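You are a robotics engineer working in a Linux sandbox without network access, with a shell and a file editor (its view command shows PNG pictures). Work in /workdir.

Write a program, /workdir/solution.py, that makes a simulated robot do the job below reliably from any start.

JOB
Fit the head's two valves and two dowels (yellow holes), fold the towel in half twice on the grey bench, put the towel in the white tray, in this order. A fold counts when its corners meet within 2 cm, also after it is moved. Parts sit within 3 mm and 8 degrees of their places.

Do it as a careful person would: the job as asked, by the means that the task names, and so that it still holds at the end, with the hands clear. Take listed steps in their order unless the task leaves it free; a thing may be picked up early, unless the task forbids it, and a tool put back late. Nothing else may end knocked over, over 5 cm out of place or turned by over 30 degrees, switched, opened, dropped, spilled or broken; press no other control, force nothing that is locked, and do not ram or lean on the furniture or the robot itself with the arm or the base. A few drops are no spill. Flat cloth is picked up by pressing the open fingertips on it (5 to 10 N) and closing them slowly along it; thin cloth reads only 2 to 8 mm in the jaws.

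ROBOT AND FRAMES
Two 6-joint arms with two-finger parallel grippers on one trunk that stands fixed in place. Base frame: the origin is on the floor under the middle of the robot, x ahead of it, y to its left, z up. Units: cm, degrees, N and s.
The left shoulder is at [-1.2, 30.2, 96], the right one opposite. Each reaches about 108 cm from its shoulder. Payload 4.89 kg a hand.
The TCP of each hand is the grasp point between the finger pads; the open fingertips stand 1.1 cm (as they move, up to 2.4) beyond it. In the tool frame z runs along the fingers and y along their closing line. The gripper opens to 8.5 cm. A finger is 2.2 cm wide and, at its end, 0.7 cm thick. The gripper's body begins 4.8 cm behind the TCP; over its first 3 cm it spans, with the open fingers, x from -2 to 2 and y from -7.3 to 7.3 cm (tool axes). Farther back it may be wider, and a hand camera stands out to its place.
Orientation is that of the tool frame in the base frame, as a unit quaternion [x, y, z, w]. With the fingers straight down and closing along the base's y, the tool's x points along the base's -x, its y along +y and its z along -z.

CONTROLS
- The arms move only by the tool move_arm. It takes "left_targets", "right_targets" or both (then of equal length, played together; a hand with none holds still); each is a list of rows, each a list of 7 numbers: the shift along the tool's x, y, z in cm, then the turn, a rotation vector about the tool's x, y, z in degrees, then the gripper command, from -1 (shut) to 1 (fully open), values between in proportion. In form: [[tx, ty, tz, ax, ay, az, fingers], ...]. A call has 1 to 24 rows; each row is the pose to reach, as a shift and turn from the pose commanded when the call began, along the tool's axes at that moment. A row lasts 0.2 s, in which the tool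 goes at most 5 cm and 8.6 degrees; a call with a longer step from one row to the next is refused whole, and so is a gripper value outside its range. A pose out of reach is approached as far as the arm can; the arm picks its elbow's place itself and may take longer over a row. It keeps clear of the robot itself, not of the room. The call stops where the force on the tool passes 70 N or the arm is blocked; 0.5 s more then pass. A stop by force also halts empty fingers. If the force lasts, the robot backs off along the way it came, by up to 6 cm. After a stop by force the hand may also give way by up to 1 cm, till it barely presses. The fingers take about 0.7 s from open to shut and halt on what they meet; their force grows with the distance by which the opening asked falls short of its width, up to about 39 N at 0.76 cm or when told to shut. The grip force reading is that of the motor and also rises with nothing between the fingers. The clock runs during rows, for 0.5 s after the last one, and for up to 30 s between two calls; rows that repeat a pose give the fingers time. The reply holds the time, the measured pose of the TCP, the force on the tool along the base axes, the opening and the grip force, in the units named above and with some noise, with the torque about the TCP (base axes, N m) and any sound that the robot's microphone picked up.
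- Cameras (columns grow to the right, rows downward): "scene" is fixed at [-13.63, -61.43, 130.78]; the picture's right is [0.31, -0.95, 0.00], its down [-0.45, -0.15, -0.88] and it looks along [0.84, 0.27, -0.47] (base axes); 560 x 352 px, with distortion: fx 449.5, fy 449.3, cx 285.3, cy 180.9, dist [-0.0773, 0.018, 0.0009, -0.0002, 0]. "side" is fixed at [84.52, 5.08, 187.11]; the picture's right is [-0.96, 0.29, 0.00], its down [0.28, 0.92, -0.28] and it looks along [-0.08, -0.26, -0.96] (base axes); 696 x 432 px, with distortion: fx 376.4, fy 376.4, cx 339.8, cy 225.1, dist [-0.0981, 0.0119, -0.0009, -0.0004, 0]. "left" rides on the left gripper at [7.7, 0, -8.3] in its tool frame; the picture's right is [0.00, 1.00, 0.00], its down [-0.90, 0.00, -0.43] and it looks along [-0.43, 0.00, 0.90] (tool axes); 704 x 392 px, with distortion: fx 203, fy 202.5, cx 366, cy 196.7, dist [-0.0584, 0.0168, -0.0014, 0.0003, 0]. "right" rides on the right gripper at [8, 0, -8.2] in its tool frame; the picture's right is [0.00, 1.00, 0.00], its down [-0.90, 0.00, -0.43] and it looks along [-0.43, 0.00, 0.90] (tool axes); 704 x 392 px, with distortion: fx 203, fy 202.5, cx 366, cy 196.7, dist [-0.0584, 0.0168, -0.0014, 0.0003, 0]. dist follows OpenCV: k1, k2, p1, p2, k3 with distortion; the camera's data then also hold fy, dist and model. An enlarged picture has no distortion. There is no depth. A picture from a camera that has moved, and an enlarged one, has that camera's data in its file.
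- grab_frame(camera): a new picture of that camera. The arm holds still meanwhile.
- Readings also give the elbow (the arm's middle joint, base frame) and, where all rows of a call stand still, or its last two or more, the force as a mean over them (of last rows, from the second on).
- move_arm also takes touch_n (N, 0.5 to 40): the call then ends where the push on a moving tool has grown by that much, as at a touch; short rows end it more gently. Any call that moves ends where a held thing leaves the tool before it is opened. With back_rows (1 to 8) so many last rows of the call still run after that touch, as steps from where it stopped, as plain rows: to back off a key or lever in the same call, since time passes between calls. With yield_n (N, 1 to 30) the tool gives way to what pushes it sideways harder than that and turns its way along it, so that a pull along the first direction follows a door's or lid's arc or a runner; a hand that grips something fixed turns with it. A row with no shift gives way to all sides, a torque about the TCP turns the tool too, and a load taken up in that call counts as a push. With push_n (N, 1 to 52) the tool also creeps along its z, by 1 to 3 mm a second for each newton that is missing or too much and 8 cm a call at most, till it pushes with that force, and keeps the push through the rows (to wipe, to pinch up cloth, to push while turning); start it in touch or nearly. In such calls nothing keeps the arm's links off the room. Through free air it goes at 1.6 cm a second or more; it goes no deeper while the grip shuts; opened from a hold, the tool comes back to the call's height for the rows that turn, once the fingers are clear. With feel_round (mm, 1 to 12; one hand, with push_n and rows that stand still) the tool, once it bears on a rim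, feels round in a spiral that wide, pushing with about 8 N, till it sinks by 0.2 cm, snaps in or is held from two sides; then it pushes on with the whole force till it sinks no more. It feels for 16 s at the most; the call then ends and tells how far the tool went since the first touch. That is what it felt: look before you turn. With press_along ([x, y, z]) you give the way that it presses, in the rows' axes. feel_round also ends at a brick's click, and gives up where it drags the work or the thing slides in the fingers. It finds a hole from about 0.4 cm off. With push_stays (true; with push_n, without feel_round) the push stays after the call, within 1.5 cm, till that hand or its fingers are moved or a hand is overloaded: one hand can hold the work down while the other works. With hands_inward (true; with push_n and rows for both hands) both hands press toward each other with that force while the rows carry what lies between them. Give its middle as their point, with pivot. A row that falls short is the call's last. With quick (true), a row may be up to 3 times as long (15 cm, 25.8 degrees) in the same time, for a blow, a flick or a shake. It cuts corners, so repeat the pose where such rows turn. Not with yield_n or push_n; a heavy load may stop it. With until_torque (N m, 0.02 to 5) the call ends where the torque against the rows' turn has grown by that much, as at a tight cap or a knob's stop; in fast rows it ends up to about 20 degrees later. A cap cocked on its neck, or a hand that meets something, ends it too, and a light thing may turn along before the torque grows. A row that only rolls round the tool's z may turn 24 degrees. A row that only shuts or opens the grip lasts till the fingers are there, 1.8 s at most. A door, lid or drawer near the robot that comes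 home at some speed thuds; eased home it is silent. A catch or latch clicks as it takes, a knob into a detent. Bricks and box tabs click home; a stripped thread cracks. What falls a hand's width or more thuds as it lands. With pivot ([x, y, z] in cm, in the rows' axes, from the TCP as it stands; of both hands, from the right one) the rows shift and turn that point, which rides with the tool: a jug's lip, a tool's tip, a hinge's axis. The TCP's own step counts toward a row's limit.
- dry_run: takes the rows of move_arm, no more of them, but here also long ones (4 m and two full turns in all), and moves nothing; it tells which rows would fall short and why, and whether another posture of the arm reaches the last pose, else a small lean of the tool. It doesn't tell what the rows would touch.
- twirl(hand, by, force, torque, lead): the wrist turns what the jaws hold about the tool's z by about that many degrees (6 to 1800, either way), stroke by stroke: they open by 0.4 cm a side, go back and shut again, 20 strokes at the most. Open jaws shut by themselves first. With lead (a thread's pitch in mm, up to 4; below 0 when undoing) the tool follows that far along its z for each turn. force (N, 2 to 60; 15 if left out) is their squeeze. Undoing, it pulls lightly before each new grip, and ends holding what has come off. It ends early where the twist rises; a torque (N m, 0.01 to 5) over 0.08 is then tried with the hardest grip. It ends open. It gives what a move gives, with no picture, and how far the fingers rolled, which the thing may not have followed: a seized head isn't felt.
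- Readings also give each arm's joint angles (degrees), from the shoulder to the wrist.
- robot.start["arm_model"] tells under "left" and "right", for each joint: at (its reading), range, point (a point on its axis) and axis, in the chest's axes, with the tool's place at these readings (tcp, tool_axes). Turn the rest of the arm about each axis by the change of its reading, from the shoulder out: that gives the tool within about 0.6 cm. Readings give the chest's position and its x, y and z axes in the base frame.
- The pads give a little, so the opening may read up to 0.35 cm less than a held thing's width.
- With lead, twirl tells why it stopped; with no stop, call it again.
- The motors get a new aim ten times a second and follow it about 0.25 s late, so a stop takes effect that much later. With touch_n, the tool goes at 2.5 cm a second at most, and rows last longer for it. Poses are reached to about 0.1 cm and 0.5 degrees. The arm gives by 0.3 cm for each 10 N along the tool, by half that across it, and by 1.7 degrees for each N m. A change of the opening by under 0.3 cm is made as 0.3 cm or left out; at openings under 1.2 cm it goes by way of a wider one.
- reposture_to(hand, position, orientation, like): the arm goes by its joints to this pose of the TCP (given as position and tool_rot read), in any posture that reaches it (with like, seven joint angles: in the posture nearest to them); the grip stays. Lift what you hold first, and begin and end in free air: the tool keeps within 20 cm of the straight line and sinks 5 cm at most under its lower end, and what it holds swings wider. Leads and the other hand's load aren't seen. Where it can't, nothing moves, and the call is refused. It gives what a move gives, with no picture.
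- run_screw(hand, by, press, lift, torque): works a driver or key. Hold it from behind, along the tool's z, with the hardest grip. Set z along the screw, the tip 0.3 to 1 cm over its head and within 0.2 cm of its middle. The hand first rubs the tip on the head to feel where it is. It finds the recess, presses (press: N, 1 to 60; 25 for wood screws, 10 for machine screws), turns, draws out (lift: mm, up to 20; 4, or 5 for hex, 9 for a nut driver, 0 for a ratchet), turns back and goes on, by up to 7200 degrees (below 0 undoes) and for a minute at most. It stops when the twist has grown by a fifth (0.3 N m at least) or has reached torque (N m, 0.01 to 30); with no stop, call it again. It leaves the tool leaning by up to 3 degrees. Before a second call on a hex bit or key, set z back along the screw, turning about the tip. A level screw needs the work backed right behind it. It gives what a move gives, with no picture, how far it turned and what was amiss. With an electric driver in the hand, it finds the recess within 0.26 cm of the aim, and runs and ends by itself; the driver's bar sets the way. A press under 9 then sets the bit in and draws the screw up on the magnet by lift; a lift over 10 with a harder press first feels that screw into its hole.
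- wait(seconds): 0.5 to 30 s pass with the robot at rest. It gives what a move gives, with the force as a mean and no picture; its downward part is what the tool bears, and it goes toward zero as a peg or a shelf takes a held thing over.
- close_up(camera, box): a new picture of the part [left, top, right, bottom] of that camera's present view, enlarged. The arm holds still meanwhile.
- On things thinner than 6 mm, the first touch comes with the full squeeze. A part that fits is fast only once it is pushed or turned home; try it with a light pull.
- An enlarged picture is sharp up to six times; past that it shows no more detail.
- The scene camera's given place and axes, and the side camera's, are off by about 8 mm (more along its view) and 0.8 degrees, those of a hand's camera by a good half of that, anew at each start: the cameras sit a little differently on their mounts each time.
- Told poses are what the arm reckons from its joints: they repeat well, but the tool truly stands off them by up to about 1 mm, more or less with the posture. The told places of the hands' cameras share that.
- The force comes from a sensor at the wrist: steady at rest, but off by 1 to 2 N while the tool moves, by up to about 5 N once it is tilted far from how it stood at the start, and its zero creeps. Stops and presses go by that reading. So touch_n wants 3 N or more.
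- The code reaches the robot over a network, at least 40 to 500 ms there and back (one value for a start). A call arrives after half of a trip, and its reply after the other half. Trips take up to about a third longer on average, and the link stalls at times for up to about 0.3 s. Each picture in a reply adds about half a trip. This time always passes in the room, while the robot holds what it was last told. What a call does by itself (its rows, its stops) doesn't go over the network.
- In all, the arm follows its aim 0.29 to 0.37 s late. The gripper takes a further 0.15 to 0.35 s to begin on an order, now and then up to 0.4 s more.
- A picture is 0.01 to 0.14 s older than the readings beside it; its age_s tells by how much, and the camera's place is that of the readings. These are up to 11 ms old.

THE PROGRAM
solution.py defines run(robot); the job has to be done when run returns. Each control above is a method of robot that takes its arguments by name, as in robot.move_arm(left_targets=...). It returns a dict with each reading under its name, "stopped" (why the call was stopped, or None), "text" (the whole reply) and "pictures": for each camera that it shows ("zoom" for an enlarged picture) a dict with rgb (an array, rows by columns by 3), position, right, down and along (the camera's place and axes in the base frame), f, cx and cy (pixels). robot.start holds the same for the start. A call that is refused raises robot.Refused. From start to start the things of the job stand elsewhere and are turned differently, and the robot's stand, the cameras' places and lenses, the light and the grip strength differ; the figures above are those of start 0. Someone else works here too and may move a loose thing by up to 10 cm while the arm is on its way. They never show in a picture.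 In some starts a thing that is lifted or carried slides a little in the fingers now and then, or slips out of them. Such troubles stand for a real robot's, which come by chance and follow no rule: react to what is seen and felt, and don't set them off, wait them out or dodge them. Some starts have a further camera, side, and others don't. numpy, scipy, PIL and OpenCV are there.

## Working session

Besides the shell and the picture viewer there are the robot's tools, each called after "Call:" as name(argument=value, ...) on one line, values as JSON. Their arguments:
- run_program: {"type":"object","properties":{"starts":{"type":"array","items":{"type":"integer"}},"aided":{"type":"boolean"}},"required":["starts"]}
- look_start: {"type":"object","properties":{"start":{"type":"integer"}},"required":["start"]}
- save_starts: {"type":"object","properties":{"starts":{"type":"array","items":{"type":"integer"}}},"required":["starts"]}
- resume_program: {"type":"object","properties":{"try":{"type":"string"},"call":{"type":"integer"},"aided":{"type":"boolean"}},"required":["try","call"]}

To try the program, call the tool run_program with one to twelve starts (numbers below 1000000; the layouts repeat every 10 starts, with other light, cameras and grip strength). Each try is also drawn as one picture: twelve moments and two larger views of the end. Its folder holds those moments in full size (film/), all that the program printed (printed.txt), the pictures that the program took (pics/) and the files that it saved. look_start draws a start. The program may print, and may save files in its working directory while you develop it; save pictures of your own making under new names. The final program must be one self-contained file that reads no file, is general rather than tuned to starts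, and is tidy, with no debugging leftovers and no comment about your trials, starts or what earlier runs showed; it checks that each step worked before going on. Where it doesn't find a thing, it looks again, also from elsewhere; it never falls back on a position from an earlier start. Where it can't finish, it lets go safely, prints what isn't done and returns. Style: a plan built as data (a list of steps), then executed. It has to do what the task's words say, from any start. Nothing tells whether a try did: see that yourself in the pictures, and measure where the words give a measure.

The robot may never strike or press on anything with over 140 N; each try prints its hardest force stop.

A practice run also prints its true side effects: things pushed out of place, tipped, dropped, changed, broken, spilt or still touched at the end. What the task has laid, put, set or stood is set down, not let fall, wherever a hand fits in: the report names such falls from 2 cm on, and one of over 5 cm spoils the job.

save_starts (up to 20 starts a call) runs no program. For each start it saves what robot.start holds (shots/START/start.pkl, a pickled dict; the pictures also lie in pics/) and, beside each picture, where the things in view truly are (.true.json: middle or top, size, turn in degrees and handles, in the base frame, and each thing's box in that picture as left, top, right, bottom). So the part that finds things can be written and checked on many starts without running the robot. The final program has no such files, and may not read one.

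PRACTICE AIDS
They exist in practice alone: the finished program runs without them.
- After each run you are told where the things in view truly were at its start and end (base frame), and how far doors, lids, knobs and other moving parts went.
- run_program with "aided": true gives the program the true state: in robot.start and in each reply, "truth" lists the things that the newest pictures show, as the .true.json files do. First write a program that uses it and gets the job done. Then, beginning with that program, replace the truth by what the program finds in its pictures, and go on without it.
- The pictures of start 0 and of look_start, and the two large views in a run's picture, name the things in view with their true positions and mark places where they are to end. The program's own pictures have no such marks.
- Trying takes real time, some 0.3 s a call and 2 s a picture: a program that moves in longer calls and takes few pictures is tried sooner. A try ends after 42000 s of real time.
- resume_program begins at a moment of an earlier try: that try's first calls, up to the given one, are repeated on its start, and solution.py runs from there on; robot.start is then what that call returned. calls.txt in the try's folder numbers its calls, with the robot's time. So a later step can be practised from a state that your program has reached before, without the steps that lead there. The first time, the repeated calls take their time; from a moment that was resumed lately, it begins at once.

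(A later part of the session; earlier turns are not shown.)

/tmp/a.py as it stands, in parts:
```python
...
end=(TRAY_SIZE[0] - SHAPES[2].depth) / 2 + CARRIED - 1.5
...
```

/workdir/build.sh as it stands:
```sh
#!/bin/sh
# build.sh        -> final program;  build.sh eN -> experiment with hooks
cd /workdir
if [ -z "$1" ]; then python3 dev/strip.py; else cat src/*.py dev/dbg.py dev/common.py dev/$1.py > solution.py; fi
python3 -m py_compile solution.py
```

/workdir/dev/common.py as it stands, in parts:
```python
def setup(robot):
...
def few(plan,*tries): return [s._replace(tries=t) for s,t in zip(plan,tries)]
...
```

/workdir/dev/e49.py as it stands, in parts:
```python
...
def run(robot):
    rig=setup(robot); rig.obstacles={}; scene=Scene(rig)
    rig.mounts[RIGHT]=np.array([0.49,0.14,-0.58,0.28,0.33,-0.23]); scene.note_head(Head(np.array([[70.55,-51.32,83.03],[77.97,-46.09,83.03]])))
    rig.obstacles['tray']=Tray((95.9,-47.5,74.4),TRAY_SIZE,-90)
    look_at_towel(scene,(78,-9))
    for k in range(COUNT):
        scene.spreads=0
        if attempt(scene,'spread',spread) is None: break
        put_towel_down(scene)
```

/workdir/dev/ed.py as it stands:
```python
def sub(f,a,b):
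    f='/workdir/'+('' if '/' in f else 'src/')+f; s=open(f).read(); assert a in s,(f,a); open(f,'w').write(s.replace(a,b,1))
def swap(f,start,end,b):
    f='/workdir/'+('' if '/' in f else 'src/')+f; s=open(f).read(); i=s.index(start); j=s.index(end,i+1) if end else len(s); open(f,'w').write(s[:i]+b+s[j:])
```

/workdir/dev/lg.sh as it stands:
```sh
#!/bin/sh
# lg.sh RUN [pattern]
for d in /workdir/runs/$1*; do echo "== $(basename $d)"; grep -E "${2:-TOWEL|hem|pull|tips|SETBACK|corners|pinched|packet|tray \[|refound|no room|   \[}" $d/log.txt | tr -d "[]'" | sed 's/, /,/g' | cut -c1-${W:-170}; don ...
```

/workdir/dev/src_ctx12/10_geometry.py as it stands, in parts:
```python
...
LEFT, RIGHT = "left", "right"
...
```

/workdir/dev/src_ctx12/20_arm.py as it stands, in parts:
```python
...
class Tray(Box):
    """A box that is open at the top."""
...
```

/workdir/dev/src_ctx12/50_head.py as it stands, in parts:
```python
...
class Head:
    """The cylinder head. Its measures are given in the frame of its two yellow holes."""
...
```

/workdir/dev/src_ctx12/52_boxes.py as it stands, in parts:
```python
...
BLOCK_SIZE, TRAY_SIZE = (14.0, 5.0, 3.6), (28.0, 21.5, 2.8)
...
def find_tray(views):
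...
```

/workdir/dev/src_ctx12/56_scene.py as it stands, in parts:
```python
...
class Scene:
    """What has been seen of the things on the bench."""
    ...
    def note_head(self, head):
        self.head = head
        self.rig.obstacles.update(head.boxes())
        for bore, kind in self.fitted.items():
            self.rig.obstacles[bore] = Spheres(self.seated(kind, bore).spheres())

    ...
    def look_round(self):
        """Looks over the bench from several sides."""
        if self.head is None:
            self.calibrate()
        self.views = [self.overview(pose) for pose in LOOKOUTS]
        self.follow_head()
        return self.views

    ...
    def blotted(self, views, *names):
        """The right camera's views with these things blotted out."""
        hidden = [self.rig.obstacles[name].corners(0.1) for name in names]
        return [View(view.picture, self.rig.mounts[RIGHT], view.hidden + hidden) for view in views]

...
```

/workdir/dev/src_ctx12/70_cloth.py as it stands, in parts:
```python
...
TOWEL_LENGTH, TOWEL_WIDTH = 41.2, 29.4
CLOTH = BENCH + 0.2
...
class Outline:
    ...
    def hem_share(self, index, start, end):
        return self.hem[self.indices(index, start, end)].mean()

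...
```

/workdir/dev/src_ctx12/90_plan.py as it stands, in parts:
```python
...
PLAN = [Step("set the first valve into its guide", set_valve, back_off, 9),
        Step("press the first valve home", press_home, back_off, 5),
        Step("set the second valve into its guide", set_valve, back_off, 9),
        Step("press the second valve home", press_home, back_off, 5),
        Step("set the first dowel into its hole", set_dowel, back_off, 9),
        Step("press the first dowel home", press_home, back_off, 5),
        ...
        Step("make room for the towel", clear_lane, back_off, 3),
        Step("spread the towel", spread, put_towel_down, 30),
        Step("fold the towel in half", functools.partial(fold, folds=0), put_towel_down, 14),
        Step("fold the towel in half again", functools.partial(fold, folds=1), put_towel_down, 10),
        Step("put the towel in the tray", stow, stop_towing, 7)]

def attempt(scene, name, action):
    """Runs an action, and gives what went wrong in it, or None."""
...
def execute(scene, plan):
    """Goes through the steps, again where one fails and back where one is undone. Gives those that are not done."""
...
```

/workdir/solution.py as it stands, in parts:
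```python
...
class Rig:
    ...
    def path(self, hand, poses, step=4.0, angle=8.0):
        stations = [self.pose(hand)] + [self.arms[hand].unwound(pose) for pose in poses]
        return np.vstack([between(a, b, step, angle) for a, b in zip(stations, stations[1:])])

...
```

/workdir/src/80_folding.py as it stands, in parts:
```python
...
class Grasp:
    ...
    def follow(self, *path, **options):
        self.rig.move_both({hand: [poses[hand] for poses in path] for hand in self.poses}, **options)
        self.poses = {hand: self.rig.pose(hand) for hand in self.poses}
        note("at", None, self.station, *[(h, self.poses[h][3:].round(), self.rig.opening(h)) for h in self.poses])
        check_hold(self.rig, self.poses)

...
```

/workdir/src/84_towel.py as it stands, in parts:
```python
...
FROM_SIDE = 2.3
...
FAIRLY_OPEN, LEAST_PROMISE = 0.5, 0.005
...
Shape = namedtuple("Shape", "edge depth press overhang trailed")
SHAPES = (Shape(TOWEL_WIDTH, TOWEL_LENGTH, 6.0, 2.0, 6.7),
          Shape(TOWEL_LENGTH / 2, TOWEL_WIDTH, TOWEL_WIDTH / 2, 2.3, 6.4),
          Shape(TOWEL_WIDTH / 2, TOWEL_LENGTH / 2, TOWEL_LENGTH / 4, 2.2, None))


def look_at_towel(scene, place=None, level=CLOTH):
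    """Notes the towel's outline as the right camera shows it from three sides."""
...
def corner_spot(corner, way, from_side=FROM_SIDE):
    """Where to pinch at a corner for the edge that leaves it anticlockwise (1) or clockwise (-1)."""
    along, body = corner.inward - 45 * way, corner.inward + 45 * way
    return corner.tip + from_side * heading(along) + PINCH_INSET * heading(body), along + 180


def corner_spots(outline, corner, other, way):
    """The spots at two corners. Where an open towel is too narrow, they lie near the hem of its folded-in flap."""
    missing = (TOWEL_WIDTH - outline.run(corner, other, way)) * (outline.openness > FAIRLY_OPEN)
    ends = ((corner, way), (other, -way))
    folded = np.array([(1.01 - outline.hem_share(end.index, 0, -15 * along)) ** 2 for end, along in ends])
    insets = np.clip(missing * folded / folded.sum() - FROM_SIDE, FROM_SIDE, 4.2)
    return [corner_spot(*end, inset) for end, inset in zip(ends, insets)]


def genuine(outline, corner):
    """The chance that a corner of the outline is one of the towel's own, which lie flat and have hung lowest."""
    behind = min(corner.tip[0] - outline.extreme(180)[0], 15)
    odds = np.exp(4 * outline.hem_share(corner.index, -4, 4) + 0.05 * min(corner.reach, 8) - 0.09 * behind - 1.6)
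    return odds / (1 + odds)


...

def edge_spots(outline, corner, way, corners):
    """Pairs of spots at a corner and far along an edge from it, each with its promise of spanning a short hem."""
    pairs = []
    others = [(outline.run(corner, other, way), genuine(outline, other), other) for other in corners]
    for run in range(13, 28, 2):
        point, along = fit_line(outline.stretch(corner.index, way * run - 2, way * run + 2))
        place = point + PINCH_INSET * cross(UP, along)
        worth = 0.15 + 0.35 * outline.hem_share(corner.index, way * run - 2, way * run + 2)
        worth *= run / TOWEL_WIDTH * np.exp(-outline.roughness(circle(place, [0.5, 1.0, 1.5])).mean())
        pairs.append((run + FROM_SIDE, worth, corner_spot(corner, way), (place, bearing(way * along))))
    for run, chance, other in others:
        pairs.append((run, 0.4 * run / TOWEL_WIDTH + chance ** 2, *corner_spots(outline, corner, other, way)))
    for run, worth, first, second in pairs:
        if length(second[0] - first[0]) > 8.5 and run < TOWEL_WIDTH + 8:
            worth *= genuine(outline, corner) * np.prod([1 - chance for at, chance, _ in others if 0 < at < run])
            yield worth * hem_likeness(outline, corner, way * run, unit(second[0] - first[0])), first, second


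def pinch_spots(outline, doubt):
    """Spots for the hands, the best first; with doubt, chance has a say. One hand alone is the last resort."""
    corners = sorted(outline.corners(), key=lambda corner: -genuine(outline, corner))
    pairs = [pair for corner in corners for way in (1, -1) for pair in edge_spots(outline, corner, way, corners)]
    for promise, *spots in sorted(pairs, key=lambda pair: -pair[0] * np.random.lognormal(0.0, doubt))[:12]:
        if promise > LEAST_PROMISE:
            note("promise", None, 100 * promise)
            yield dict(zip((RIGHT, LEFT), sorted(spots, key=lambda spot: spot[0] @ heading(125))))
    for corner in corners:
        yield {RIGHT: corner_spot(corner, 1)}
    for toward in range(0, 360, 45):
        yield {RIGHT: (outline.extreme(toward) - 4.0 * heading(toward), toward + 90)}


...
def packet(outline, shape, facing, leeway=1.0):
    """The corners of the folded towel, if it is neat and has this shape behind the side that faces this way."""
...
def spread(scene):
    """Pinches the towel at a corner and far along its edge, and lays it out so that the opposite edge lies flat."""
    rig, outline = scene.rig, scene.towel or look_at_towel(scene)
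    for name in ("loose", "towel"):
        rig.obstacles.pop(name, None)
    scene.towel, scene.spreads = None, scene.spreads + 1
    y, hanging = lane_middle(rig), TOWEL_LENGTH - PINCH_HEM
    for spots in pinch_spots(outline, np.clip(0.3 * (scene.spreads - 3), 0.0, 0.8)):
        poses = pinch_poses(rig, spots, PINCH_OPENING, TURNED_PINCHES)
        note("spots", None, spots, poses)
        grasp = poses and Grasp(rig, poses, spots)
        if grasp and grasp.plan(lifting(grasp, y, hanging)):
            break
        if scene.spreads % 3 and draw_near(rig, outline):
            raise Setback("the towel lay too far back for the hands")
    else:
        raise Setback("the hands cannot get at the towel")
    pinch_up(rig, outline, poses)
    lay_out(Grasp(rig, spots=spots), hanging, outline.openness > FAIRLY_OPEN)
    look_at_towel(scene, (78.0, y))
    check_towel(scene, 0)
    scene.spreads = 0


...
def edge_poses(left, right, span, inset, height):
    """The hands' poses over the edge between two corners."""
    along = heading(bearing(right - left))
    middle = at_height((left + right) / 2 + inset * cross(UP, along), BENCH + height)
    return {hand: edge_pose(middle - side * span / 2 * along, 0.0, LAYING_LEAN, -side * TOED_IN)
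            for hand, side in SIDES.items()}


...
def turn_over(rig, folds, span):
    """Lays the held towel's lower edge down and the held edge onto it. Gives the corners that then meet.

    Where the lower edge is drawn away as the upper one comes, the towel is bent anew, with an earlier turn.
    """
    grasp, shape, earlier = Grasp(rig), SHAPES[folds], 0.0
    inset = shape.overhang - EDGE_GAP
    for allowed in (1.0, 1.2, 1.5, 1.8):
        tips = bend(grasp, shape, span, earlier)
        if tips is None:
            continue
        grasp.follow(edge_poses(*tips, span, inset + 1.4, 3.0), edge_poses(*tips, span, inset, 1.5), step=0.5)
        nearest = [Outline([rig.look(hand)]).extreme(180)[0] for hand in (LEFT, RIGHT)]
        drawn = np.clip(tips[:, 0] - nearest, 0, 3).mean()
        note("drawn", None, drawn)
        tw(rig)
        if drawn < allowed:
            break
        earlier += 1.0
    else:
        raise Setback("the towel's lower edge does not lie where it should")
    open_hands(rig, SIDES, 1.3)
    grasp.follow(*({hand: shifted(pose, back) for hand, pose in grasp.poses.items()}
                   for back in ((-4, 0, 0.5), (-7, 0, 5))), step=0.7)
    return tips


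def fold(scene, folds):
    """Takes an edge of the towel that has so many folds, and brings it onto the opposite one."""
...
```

```bash
cd /workdir && cat > dev/p1.py <<'E'
from ed import *
f='84_towel.py'
swap(f,'def corner_spots(','def genuine','''def corner_spots(outline, corner, other, way, past_hem):
    """The spots at two corners. Where an open towel is too narrow, they lie so far past the hem of its flap."""
    missing = (TOWEL_WIDTH - outline.run(corner, other, way)) * (outline.openness > FAIRLY_OPEN)
    ends = ((corner, way), (other, -way))
    folded = np.array([(1.01 - outline.hem_share(end.index, 0, -15 * along)) ** 2 for end, along in ends])
    flaps = np.minimum(missing * folded / folded.sum(), 5.3)
    return [corner_spot(*end, max(flap + past_hem, FROM_SIDE)) for end, flap in zip(ends, flaps)]


''')
sub(f,'def edge_spots(outline, corner, way, corners):','def edge_spots(outline, corner, way, corners, past_hem):')
sub(f,'''        pairs.append((run, 0.4 * run / TOWEL_WIDTH + chance ** 2, *corner_spots(outline, corner, other, way)))
''','''        spots = corner_spots(outline, corner, other, way, past_hem)
        pairs.append((run, 0.4 * run / TOWEL_WIDTH + chance ** 2, *spots))
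''')
swap(f,'def pinch_spots(','    for promise','''def pinch_spots(outline, failures):
    """Spots for the hands, the best first; after failures, chance has a say. One hand alone is the last resort."""
    doubt, past_hem = np.clip(0.2 * (failures - 2), 0.0, 0.8), 1.1 if failures % 4 > 1 else -1.1
    corners = sorted(outline.corners(), key=lambda corner: -genuine(outline, corner))
    pairs = [pair for corner, way in itertools.product(corners, (1, -1))
             for pair in edge_spots(outline, corner, way, corners, past_hem)]
''')
sub(f,'pinch_spots(outline, np.clip(0.3 * (scene.spreads - 3), 0.0, 0.8))','pinch_spots(outline, scene.spreads - 1)')
f='90_plan.py'
sub(f,'put_towel_down, 30)','put_towel_down, 70)')
sub(f,'put_towel_down, 14)','put_towel_down, 30)')
sub(f,'put_towel_down, 10)','put_towel_down, 20)')
sub(f,'stop_towing, 7)','stop_towing, 9)')
E
cd dev && python3 p1.py; cd ..; cat > dev/e50.py <<'E'
# towel lies in the tray: check it, then take it out and spread it anyway
def run(robot):
    rig=setup(robot); rig.obstacles={}; scene=Scene(rig)
    rig.mounts[RIGHT]=np.array([0.49,0.14,-0.58,0.28,0.33,-0.23]); scene.note_head(Head(np.array([[70.55,-51.32,83.03],[77.97,-46.09,83.03]])))
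    tray=rig.obstacles['tray']=find_tray(scene.blotted(scene.look_round(), "head", "pipe"))
    attempt(scene,'check',lambda s:packet(look_at_towel(scene, tray.middle, CLOTH + Tray.FLOOR + 0.4), SHAPES[2], -90, 2.0))
    execute(scene,few(PLAN[9:10],3))
E
./build.sh e50; grep -h "packet" runs/0[89]*/log.txt | tail -3 | cut -c1-250; cat dev/packets.py
```

```text
405 786s packet [[77.91, 1.12], [63.17, 1.13], [62.07, -19.57], [77.03, -19.84]] [0.05, 0.13, 0.26, 0.38] -0.36 0.14 0.0
405 786s packet [[77.91, 1.12], [63.17, 1.13], [62.07, -19.57], [77.03, -19.84]] [0.05, 0.13, 0.26, 0.38] -0.36 0.14 0.0
448 888s packet [[87.47, -63.58], [101.75, -63.88], [102.49, -43.43], [87.98, -42.98]] [-0.42, -0.14, -0.18, 0.01] -0.22 0.27 0.0
import sys,glob,re,numpy as np
np.set_printoptions(precision=1,suppress=True,floatmode='fixed',sign=' ',linewidth=200)
def C(l): return np.array(eval(l[l.index('[['):l.index(']]')+2]))
out={'F1':[],'F2':[],'T':[]}
for a in sys.argv[1:]:
  for d in sorted(glob.glob(f'/workdir/runs/{a}*')):
    L=open(d+'/log.txt').read().split('\n'); T=None; order=[1,2,3,0]; step=''
    for i,l in enumerate(L):
        if 'STEP' in l: step=l
        if 'TOWEL' in l: T=C(l)
        if ' tips ' in l and 'TOWEL' in L[i+1] and 'again' not in step:
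            A=C(L[i+1]); low=np.argsort(A[:,2])[:2]; top=np.argsort(A[:,2])[2:]
            low=low[np.argsort(-A[low,1])]; top=top[np.argsort(-A[top,1])]; order=[top[1],low[1],low[0],top[0]]
        if ' packet ' in l and 'STEP' not in L[i-1] and T is not None:
            Q=T[order]; rest=l[l.index(']]')+2:].replace(', ',',')
            if 'tray' in step or 'again' in step:
                k='T' if 'tray' in step else 'F2'; E=(Q-Q.mean(0))*([-1,-1,1] if k=='T' else 1)
                out[k].append(f"{d.split('/')[-1]} {k} x{E[:,0]} y{E[:,1]} {np.linalg.norm(E[:,None]-E,axis=2).max():.2f} |{rest}")
            else: out['F1'].append(f"{d.split('/')[-1]} F1 L{(Q[3]-Q[2])[:2]} R{(Q[0]-Q[1])[:2]} |{rest}")
for k in out: print('\n'.join(out[k]))
```

```bash
cd /workdir && python3 dev/packets.py 079 084 091 | grep -E " F2 " | awk '!s[$0]++' | sed 's/_start/ /' | cut -c1-140
```

```text
079 26 F2 x[-0.1 -0.1 -0.2  0.4] y[-0.0  0.2 -0.1 -0.0] 0.78 | [-0.13,-0.01,0.13,0.24] -0.27 0.17 0.0
079 60 F2 x[ 0.2 -0.2 -0.1  0.1] y[ 0.0 -0.2  0.0  0.2] 0.64 | [0.31,0.01,0.3,0.2] -0.33 0.12 0.0
079 61 F2 x[ 1.4 -0.5 -0.6 -0.2] y[-0.2  0.1 -0.1  0.3] 2.06 | [-0.17,0.27,0.85,-0.07] -0.56 0.2 0.0
079 61 F2 x[ 0.5 -0.6  0.1 -0.1] y[-0.3  0.3 -0.0  0.1] 1.39 | [-0.29,0.3,0.5,0.28] -0.52 0.12 0.0
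079 62 F2 x[ 0.4 -0.2  0.0 -0.3] y[-0.3 -0.0  0.2  0.2] 1.11 | [-0.06,0.04,0.12,0.31] -0.3 0.1 0.0
079 65 F2 x[ 1.1 -0.4 -0.1 -0.5] y[-0.6  0.2 -0.0  0.4] 1.91 | [-0.29,0.29,0.3,0.18] -0.44 0.18 0.0
079 66 F2 x[ 0.0 -0.2 -0.2  0.4] y[ 0.1  0.0 -0.1 -0.1] 0.68 | [0.07,-0.23,0.18,0.32] -0.21 0.17 0.0
079 67 F2 x[ 0.1 -0.4  0.0  0.3] y[ 0.2  0.2 -0.3 -0.2] 1.00 | [-0.05,0.02,0.15,0.17] -0.25 0.17 0.0
079 68 F2 x[ 0.6 -0.5  0.2 -0.3] y[-0.1 -0.1 -0.1  0.2] 1.12 | [-0.2,0.04,0.08,0.27] -0.22 0.22 0.0
079 69 F2 x[ 0.5 -0.1  0.0 -0.4] y[-0.4  0.0  0.2  0.2] 1.19 | [-0.23,0.24,-0.21,0.06] -0.32 0.12 0.0
084 70 F2 x[-0.1 -0.2 -0.1  0.6] y[ 0.2  0.2 -0.1 -0.1] 1.03 | [0.02,0.08,-0.01,0.17] -0.2 0.14 0.0
084 71 F2 x[ 0.3 -0.0 -0.4  0.2] y[ 0.3 -0.3  0.0 -0.1] 0.99 | [-0.09,0.21,0.54,0.24] -0.28 0.1 0.0
084 72 F2 x[ 0.5 -0.3  0.1 -0.1] y[ 0.0  0.0 -0.3  0.2] 0.94 | [-0.08,-0.11,-0.06,0.29] -0.33 0.13 0.0
084 73 F2 x[ 0.5  0.1 -0.3 -0.3] y[ 0.0  0.0 -0.1  0.0] 1.13 | [0.07,-0.22,0.2,0.23] -0.22 0.18 0.0
084 74 F2 x[-0.0 -0.0 -0.2  0.3] y[-0.2  0.0  0.2  0.0] 0.70 | [-0.05,-0.02,0.27,0.06] -0.27 0.17 0.0
084 76 F2 x[ 1.3 -0.6 -0.4 -0.4] y[-0.4  0.3 -0.0  0.2] 2.03 | [-0.04,-0.13,0.56,0.35] -0.29 0.18 0.0
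084 77 F2 x[ 0.7 -0.3 -0.2 -0.1] y[-0.4  0.2  0.0  0.0] 1.17 | [-0.21,-0.06,0.34,0.18] -0.47 0.15 0.0
084 78 F2 x[ 0.8 -0.5  0.2 -0.4] y[-0.3  0.2 -0.0  0.2] 1.40 | [0.0,0.07,0.23,0.1] -0.37 0.18 0.0
084 79 F2 x[ 0.2 -0.0 -0.1 -0.0] y[-0.1  0.2  0.1 -0.1] 0.54 | [-0.02,-0.18,-0.05,0.34] -0.22 0.17 0.0
084 81 F2 x[ 0.8 -0.4 -0.1 -0.4] y[-0.4  0.3 -0.1  0.1] 1.43 | [0.11,0.07,0.17,0.34] -0.4 0.18 0.0
091 82 F2 x[ 0.5 -0.4  0.0 -0.2] y[-0.3  0.2  0.0  0.1] 1.07 | [-0.13,-0.02,0.06,0.21] -0.29 0.14 0.0
091 83 F2 x[-0.2  0.1 -0.3  0.3] y[ 0.5  0.1 -0.3 -0.2] 1.17 | [-0.0,0.16,0.09,0.15] -0.26 0.13 0.0
091 84 F2 x[ 0.1  0.0 -0.3  0.2] y[ 0.3 -0.1 -0.2 -0.1] 0.71 | [-0.1,-0.13,0.14,0.03] -0.26 0.1 0.0
091 85 F2 x[ 1.0 -0.4 -0.3 -0.3] y[-0.5  0.2  0.1  0.4] 1.66 | [-0.28,0.22,0.45,0.22] -0.44 0.24 0.0
091 88 F2 x[ 0.6 -0.5  0.2 -0.3] y[ 0.0 -0.1 -0.1  0.2] 1.14 | [-0.1,0.04,0.12,0.3] -0.31 0.28 0.0
091 89 F2 x[ 1.0 -0.5 -0.1 -0.3] y[-0.2  0.0  0.1  0.1] 1.54 | [-0.54,-0.11,0.43,0.05] -0.36 0.14 0.0
091 90 F2 x[ 0.2  0.0 -0.2 -0.0] y[-0.1 -0.0  0.1  0.1] 0.70 | [0.21,0.03,0.46,0.03] -0.23 0.12 0.0
091 92 F2 x[ 0.4 -0.3  0.1 -0.2] y[-0.3  0.4 -0.1 -0.1] 1.07 | [0.05,0.13,0.26,0.38] -0.36 0.14 0.0
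```

Call:
resume_program(try="100_start205", call=1237, aided=true)

```text
start 205: the program crashed; ended at 2763 s after 16 calls; force stops 0; side effects: none; picture: runs/104_start205/film.png
truly, at the start (base frame, cm): scraped cylinder head middle [75.7, -48.3, 78.0], turned -90.0 degrees; big lapped valve middle [60.9, -47.3, 73.8], turned -162.0 degrees; small lapped valve middle [92.4, -68.5, 73.7], turned -175.0 degrees; dowel sleeve middle [64.6, -63.1, 77.6], turned -101.0 degrees; dowel sleeve middle [63.9, -66.5, 77.6], turned -101.0 degrees; towel middle [83.0, -3.6, 74.7], its own corners [[80.9, -6.7, 73.1], [88.9, -13.1, 75.4], [98.5, -2.0, 73.2], [74.7, 9.6, 73.1]], 31% lying open; grey bench top [83.4, -28.8, 73.0], turned -90.0 degrees; white tray top [95.9, -47.5, 73.4], turned -90.0 degrees; valve block middle [69.0, -65.7, 75.2], turned -101.0 degrees
truly, at the end (base frame, cm): scraped cylinder head middle [75.5, -48.3, 78.0], turned -90.0 degrees; big lapped valve middle [75.5, -48.8, 77.8], turned 66.0 degrees; small lapped valve middle [72.5, -48.7, 77.7], turned -37.0 degrees; dowel sleeve middle [70.4, -51.3, 83.2], turned 131.0 degrees; dowel sleeve middle [77.8, -46.0, 83.2], turned -165.0 degrees; towel middle [95.3, -47.8, 73.8], its own corners [[102.6, -38.0, 73.7], [102.9, -38.4, 73.5], [101.8, -38.0, 73.5], [102.1, -37.9, 73.9]], 26% lying open; grey bench top [83.4, -28.8, 73.0], turned -90.0 degrees; white tray top [95.9, -47.5, 73.4], turned -90.0 degrees; valve block middle [69.0, -65.7, 75.2], turned -101.0 degrees; white tray middle [95.9, -47.5, 74.4], turned -90.0 degrees
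Traceback (most recent call last):
  File "solution.py", line 2590, in run
    tray=rig.obstacles['tray']=find_tray(scene.blotted(scene.look_round(), "head", "pipe"))
                               ~~~~~~~~~^^^^^^^^^^^^^^^^^^^^^^^^^^^^^^^^^^^^^^^^^^^^^^^^^^^
  File "solution.py", line 777, in find_tray
    tray = find_box(views, "tray", whiteness, TRAY_SIZE)
  File "solution.py", line 756, in find_box
    raise Setback(f"the {name} is not to be seen")
<run_path>.Setback: the tray is not to be seen
```

```bash
cd /workdir; dev/lg.sh 104 "pinched|pull|corners|packet|SETBACK|spots"
```

```text
== 104_start205
```

```bash
cd /workdir && python3 dev/packets.py 079 084 091 | awk '!s[$0]++' | sed 's/_start/ /' > /tmp/pk.txt; paste -d' ' <(grep " F1 " /tmp/pk.txt | cut -c1-66) | awk '{print}' | sed 's/  */ /g'; grep " T " /tmp/pk.txt | sed 's/  */ /g' | cut -c1-100 | tail -9
```

```text
079 26 F1 L[ 0.3 -0.4] R[ 0.0 -0.4] | [-0.09,0.09,-0.21,0.49] -0.2
079 60 F1 L[ 0.5 0.0] R[ 0.4 0.1] | [-0.19,0.09,-0.05,0.52] -0.2
079 61 F1 L[ 0.4 -0.3] R[ 0.4 -0.4] | [-0.43,-0.09,-0.21,0.45] -0.
079 61 F1 L[ 0.2 0.5] R[-0.2 0.2] | [-0.35,0.71,-0.05,0.28] -0.3
079 62 F1 L[ 0.2 0.5] R[ 0.2 -0.1] | [-0.29,-0.02,-0.19,0.48] -0.
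079 65 F1 L[ 0.7 0.8] R[-0.2 0.4] | [-0.32,0.23,-0.21,0.51] -0.3
079 66 F1 L[ 0.1 -0.7] R[ 0.5 -0.4] | [-0.58,0.72,0.14,0.38] -0.55
079 67 F1 L[ 0.1 -0.2] R[ 0.1 0.1] | [-0.21,-0.01,-0.35,0.42] -0.
079 68 F1 L[ 0.2 0.8] R[ 0.4 0.3] | [-0.21,-0.02,-0.13,0.45] -0.
079 69 F1 L[ 0.7 0.3] R[ 0.1 0.0] | [-0.32,-0.09,-0.29,0.4] -0.3
084 70 F1 L[-0.1 -0.6] R[ 0.4 -0.3] | [-0.17,0.48,-0.06,0.48] -0.3
084 71 F1 L[-0.1 -0.5] R[ 0.4 -0.3] | [-0.32,0.04,-0.28,0.37] -0.2
084 72 F1 L[ 0.4 0.4] R[ 0.4 0.2] | [-0.45,0.15,-0.15,0.4] -0.21
084 73 F1 L[ 0.0 -0.1] R[ 0.2 -0.2] | [-0.44,0.17,-0.35,0.26] -0.2
084 74 F1 L[-0.1 -0.2] R[-0.2 -0.1] | [-0.18,0.08,-0.47,0.44] -0.1
084 76 F1 L[ 0.0 0.1] R[ 0.4 0.3] | [-0.35,-0.01,-0.35,0.57] -0.
084 77 F1 L[ 0.1 0.0] R[ 0.3 -0.1] | [-0.33,0.01,-0.26,0.49] -0.2
084 78 F1 L[ 0.1 0.8] R[ 0.3 0.2] | [-0.58,-0.09,-0.18,0.5] -0.2
084 79 F1 L[-0.2 0.1] R[-0.1 0.0] | [-0.2,0.11,-0.14,0.59] -0.2 
084 81 F1 L[ 0.1 0.4] R[ 0.0 0.4] | [-0.38,0.04,-0.19,0.34] -0.2
091 82 F1 L[ 0.1 0.5] R[-0.1 0.2] | [-0.11,-0.0,-0.28,0.44] -0.1
091 83 F1 L[ 0.1 -0.6] R[ 0.6 -0.7] | [-0.05,0.44,-0.25,0.16] -0.4
091 84 F1 L[ 0.2 -0.4] R[ 0.8 -0.8] | [-0.39,0.03,-0.35,0.35] -0.5
091 85 F1 L[ 0.8 0.0] R[ 0.2 -0.1] | [-0.29,-0.29,-0.11,0.49] -0.
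091 88 F1 L[ 0.3 0.8] R[ 0.3 0.5] | [-0.38,0.2,-0.07,0.48] -0.2 
091 89 F1 L[-0.1 0.2] R[ 0.5 0.1] | [-0.22,-0.24,-0.44,0.27] -0.
091 90 F1 L[ 0.0 -0.2] R[ 0.2 -0.4] | [-0.15,0.33,-0.22,0.36] -0.2
091 92 F1 L[ 0.0 0.4] R[-0.1 -0.3] | [-0.13,0.14,-0.22,0.47] -0.2
084 81 T x[ 0.2 -0.2 -0.3 0.3] y[ 0.1 -0.0 0.1 -0.1] 0.66 | [-0.52,-0.27,-0.05,-0.15] -0.32 0.15 0.0
091 82 T x[ 0.4 -0.4 -0.0 0.1] y[-0.2 0.3 0.1 -0.1] 0.99 | [-0.4,-0.25,-0.14,-0.01] -0.27 0.17 0.0
091 83 T x[-0.0 -0.0 -0.3 0.5] y[ 0.3 0.3 -0.2 -0.4] 1.11 | [-0.4,0.34,-0.34,-0.16] -0.3 0.24 0.0
091 84 T x[ 0.0 -0.1 -0.4 0.4] y[ 0.2 0.2 0.1 -0.3] 0.90 | [-0.57,-0.02,-0.03,-0.14] -0.28 0.24 0.0
091 85 T x[ 0.8 -0.5 -0.5 0.2] y[-0.2 0.1 0.1 -0.1] 1.35 | [-0.56,-0.43,0.19,-0.07] -0.24 0.19 0.0
091 88 T x[ 0.6 -0.6 -0.0 0.1] y[ 0.0 0.1 0.0 -0.2] 1.24 | [-0.35,-0.34,0.03,0.06] -0.3 0.22 0.0
091 89 T x[ 0.9 -0.8 -0.2 0.2] y[-0.1 0.2 0.1 -0.2] 1.68 | [-0.5,-0.36,0.16,-0.21] -0.26 0.12 0.0
091 90 T x[ 0.1 -0.2 -0.2 0.2] y[-0.1 0.1 0.0 -0.2] 0.65 | [-0.46,-0.12,0.17,-0.0] -0.18 0.2 0.0
091 92 T x[ 0.2 -0.4 0.0 0.1] y[-0.1 0.3 -0.1 -0.2] 0.82 | [-0.42,-0.14,-0.18,0.01] -0.22 0.27 0.0
```

```bash
cd /workdir && cat > dev/p1.py <<'E'
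from ed import *
f='84_towel.py'
sub(f,'''          Shape(TOWEL_WIDTH / 2, TOWEL_LENGTH / 2, TOWEL_LENGTH / 4, 2.2, None))
''','''          Shape(TOWEL_WIDTH / 2, TOWEL_LENGTH / 2, TOWEL_LENGTH / 4, 2.2, None))
# The first fold's upper layer is laid this far to the right, since it goes the longer way round the second fold.
BEND_ALLOWANCE = 0.35
''')
sub(f,'''        grasp.follow(edge_poses(*tips, span, inset + 1.4, 3.0), edge_poses(*tips, span, inset, 1.5), step=0.5)
''','''        aims = tips - [0.0, 0.0 if folds else BEND_ALLOWANCE, 0.0]
        grasp.follow(edge_poses(*aims, span, inset + 1.4, 3.0), edge_poses(*aims, span, inset, 1.5), step=0.5)
''')
sub('dev/e50.py','''find_tray(scene.blotted(scene.look_round(), "head", "pipe"))''','Tray((95.9,-47.5,74.4),TRAY_SIZE,-90)')
E
cd dev && python3 p1.py; cd ..; ./build.sh e50
```

```text
(no output)
```

Call:
resume_program(try="100_start205", call=1237, aided=true)

```text
start 205: the program ran to its end; ended at 2986 s after 93 calls; force stops 0; side effects: none; picture: runs/105_start205/film.png
truly, at the start (base frame, cm): scraped cylinder head middle [75.7, -48.3, 78.0], turned -90.0 degrees; big lapped valve middle [60.9, -47.3, 73.8], turned -162.0 degrees; small lapped valve middle [92.4, -68.5, 73.7], turned -175.0 degrees; dowel sleeve middle [64.6, -63.1, 77.6], turned -101.0 degrees; dowel sleeve middle [63.9, -66.5, 77.6], turned -101.0 degrees; towel middle [83.0, -3.6, 74.7], its own corners [[80.9, -6.7, 73.1], [88.9, -13.1, 75.4], [98.5, -2.0, 73.2], [74.7, 9.6, 73.1]], 31% lying open; grey bench top [83.4, -28.8, 73.0], turned -90.0 degrees; white tray top [95.9, -47.5, 73.4], turned -90.0 degrees; valve block middle [69.0, -65.7, 75.2], turned -101.0 degrees
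truly, at the end (base frame, cm): scraped cylinder head middle [75.5, -48.3, 78.0], turned -90.0 degrees; big lapped valve middle [75.5, -48.8, 77.8], turned 66.0 degrees; small lapped valve middle [72.5, -48.7, 77.7], turned -37.0 degrees; dowel sleeve middle [70.4, -51.3, 83.2], turned 131.0 degrees; dowel sleeve middle [77.8, -46.0, 83.2], turned -165.0 degrees; towel middle [90.3, -13.4, 74.5], its own corners [[86.4, -11.2, 73.2], [81.0, -10.4, 74.1], [96.8, -3.1, 73.1], [94.8, -6.6, 73.5]], 28% lying open; grey bench top [83.4, -28.8, 73.0], turned -90.0 degrees; white tray top [95.9, -47.5, 73.4], turned -90.0 degrees
spread the towel: the towel does not lie open
spread the towel: the towel does not lie open
spread the towel: the towel does not lie open
```

```bash
cd /workdir; dev/lg.sh 105 "pinched|pull|corners|packet|SETBACK|spots"
```

```text
== 105_start205
7 2751s packet 87.86,-58.43,102.11,-58.62,102.75,-37.99,87.5,-37.75 -0.45,0.03,0.56,0.07 -0.54 0.35 0.0
7 2751s spots {right: 90.71,-56.0,74.0,270.36,left: 90.3,-40.03,74.0,88.66} None
7 2751s spots {right: 90.71,-56.0,74.0,270.36,left: 90.3,-40.03,74.0,88.66} None
7 2751s spots {right: 100.15,-40.98,74.0,2.88,left: 89.79,-40.52,74.0,178.66} None
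7 2751s spots {right: 100.15,-40.98,74.0,2.88,left: 89.79,-40.52,74.0,178.66} None
7 2751s spots {right: 99.74,-56.31,74.0,271.97,left: 99.62,-40.51,74.0,92.88} None
7 2751s spots {right: 99.74,-56.31,74.0,271.97,left: 99.62,-40.51,74.0,92.88} None
7 2751s spots {right: 100.22,-55.79,74.0,361.97,left: 90.21,-55.51,74.0,180.36} None
7 2751s spots {right: 100.22,-55.79,74.0,361.97,left: 90.21,-55.51,74.0,180.36} None
7 2751s spots {right: 90.6,-54.07,74.0,-90.0,left: 90.3,-40.03,74.0,88.66} None
7 2751s spots {right: 90.6,-53.24,74.0,-90.0,left: 90.3,-40.03,74.0,88.66} None
7 2751s spots {right: 99.74,-56.31,74.0,271.97,left: 89.79,-40.52,74.0,178.66} None
7 2751s spots {right: 99.74,-56.31,74.0,271.97,left: 89.79,-40.52,74.0,178.66} None
7 2751s spots {right: 90.3,-40.03,74.0,88.66} {right: 90.3,-40.03,74.0,0.0,0.0,-91.34}
14 2773s pinched right,73.8,-0.2,-0.1,7.5,0.29
31 2818s SETBACK Setback(the towel does not lie open) 
32 2819s spots {right: 75.29,-19.61,73.2,255.06,left: 84.97,-12.63,73.2,66.91} {right: 75.29,-19.61,73.2,7.74,28.99,75.06,left: 84.97,-12.63,73.2,9.01,-11.99,-53.09}
44 2867s pinched right,73.63,-0.8,1.2,8.4,0.32 left,73.53,-0.7,1.4,8.0,0.4
51 2884s pull 13.69
67 2916s SETBACK Setback(the towel does not lie open) 
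68 2918s spots {right: 94.77,-0.56,73.2,-11.45,left: 84.08,4.24,73.2,155.73} None
68 2918s spots {right: 80.15,-8.55,73.2,291.75,left: 81.51,1.65,73.2,112.27} None
68 2918s spots {right: 80.15,-8.55,73.2,291.75,left: 81.51,1.65,73.2,112.27} None
68 2918s spots {right: 94.77,-0.56,73.2,-11.45,left: 84.08,4.24,73.2,155.73} None
68 2918s spots {right: 94.43,-5.81,73.2,304.15,left: 84.08,4.24,73.2,155.73} None
68 2918s spots {right: 94.77,-0.56,73.2,-11.45,left: 81.23,1.0,73.2,202.27} None
68 2918s spots {right: 93.2,0.19,73.2,-18.45,left: 84.08,4.24,73.2,155.73} None
68 2918s spots {right: 94.77,-0.56,73.2,-11.45,left: 81.23,1.0,73.2,202.27} None
68 2918s spots {right: 80.15,-8.55,73.2,291.75,left: 84.74,4.49,73.2,65.73} None
68 2918s spots {right: 80.15,-8.55,73.2,291.75,left: 84.74,4.49,73.2,65.73} None
68 2918s spots {right: 92.28,0.59,73.2,-21.06,left: 81.23,1.0,73.2,202.27} None
68 2918s spots {right: 94.77,-0.56,73.2,-11.45,left: 83.82,4.79,73.2,166.08} None
68 2918s spots {right: 81.51,1.65,73.2,112.27} {right: 81.51,1.65,73.2,-0.0,0.0,-67.73}
74 2944s pinched right,73.36,1.3,-1.0,6.9,0.32
90 2984s SETBACK Setback(the towel does not lie open) 
```

```bash
cd /workdir && ./build.sh && cp solution.py dev/final_b.py && wc solution.py && awk 'length>120' solution.py | head -3; cat > dev/judge.py <<'E'
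import sys,glob,re,json,os,numpy as np
for d in sorted(glob.glob(f'/workdir/runs/{sys.argv[1]}*')):
    P=open(d+'/printed.txt').read().strip().split('\n') if os.path.exists(d+'/printed.txt') else []
    print(d[-3:],len(P),sorted(os.listdir(d)))
    break
E
python3 dev/judge.py 100
```

```text
unused arg edges eye
2442 lines
  2441  14855 119758 solution.py
200 1 ['calls.txt', 'film', 'film.png', 'pics', 'printed.txt', 'solution.py']
```

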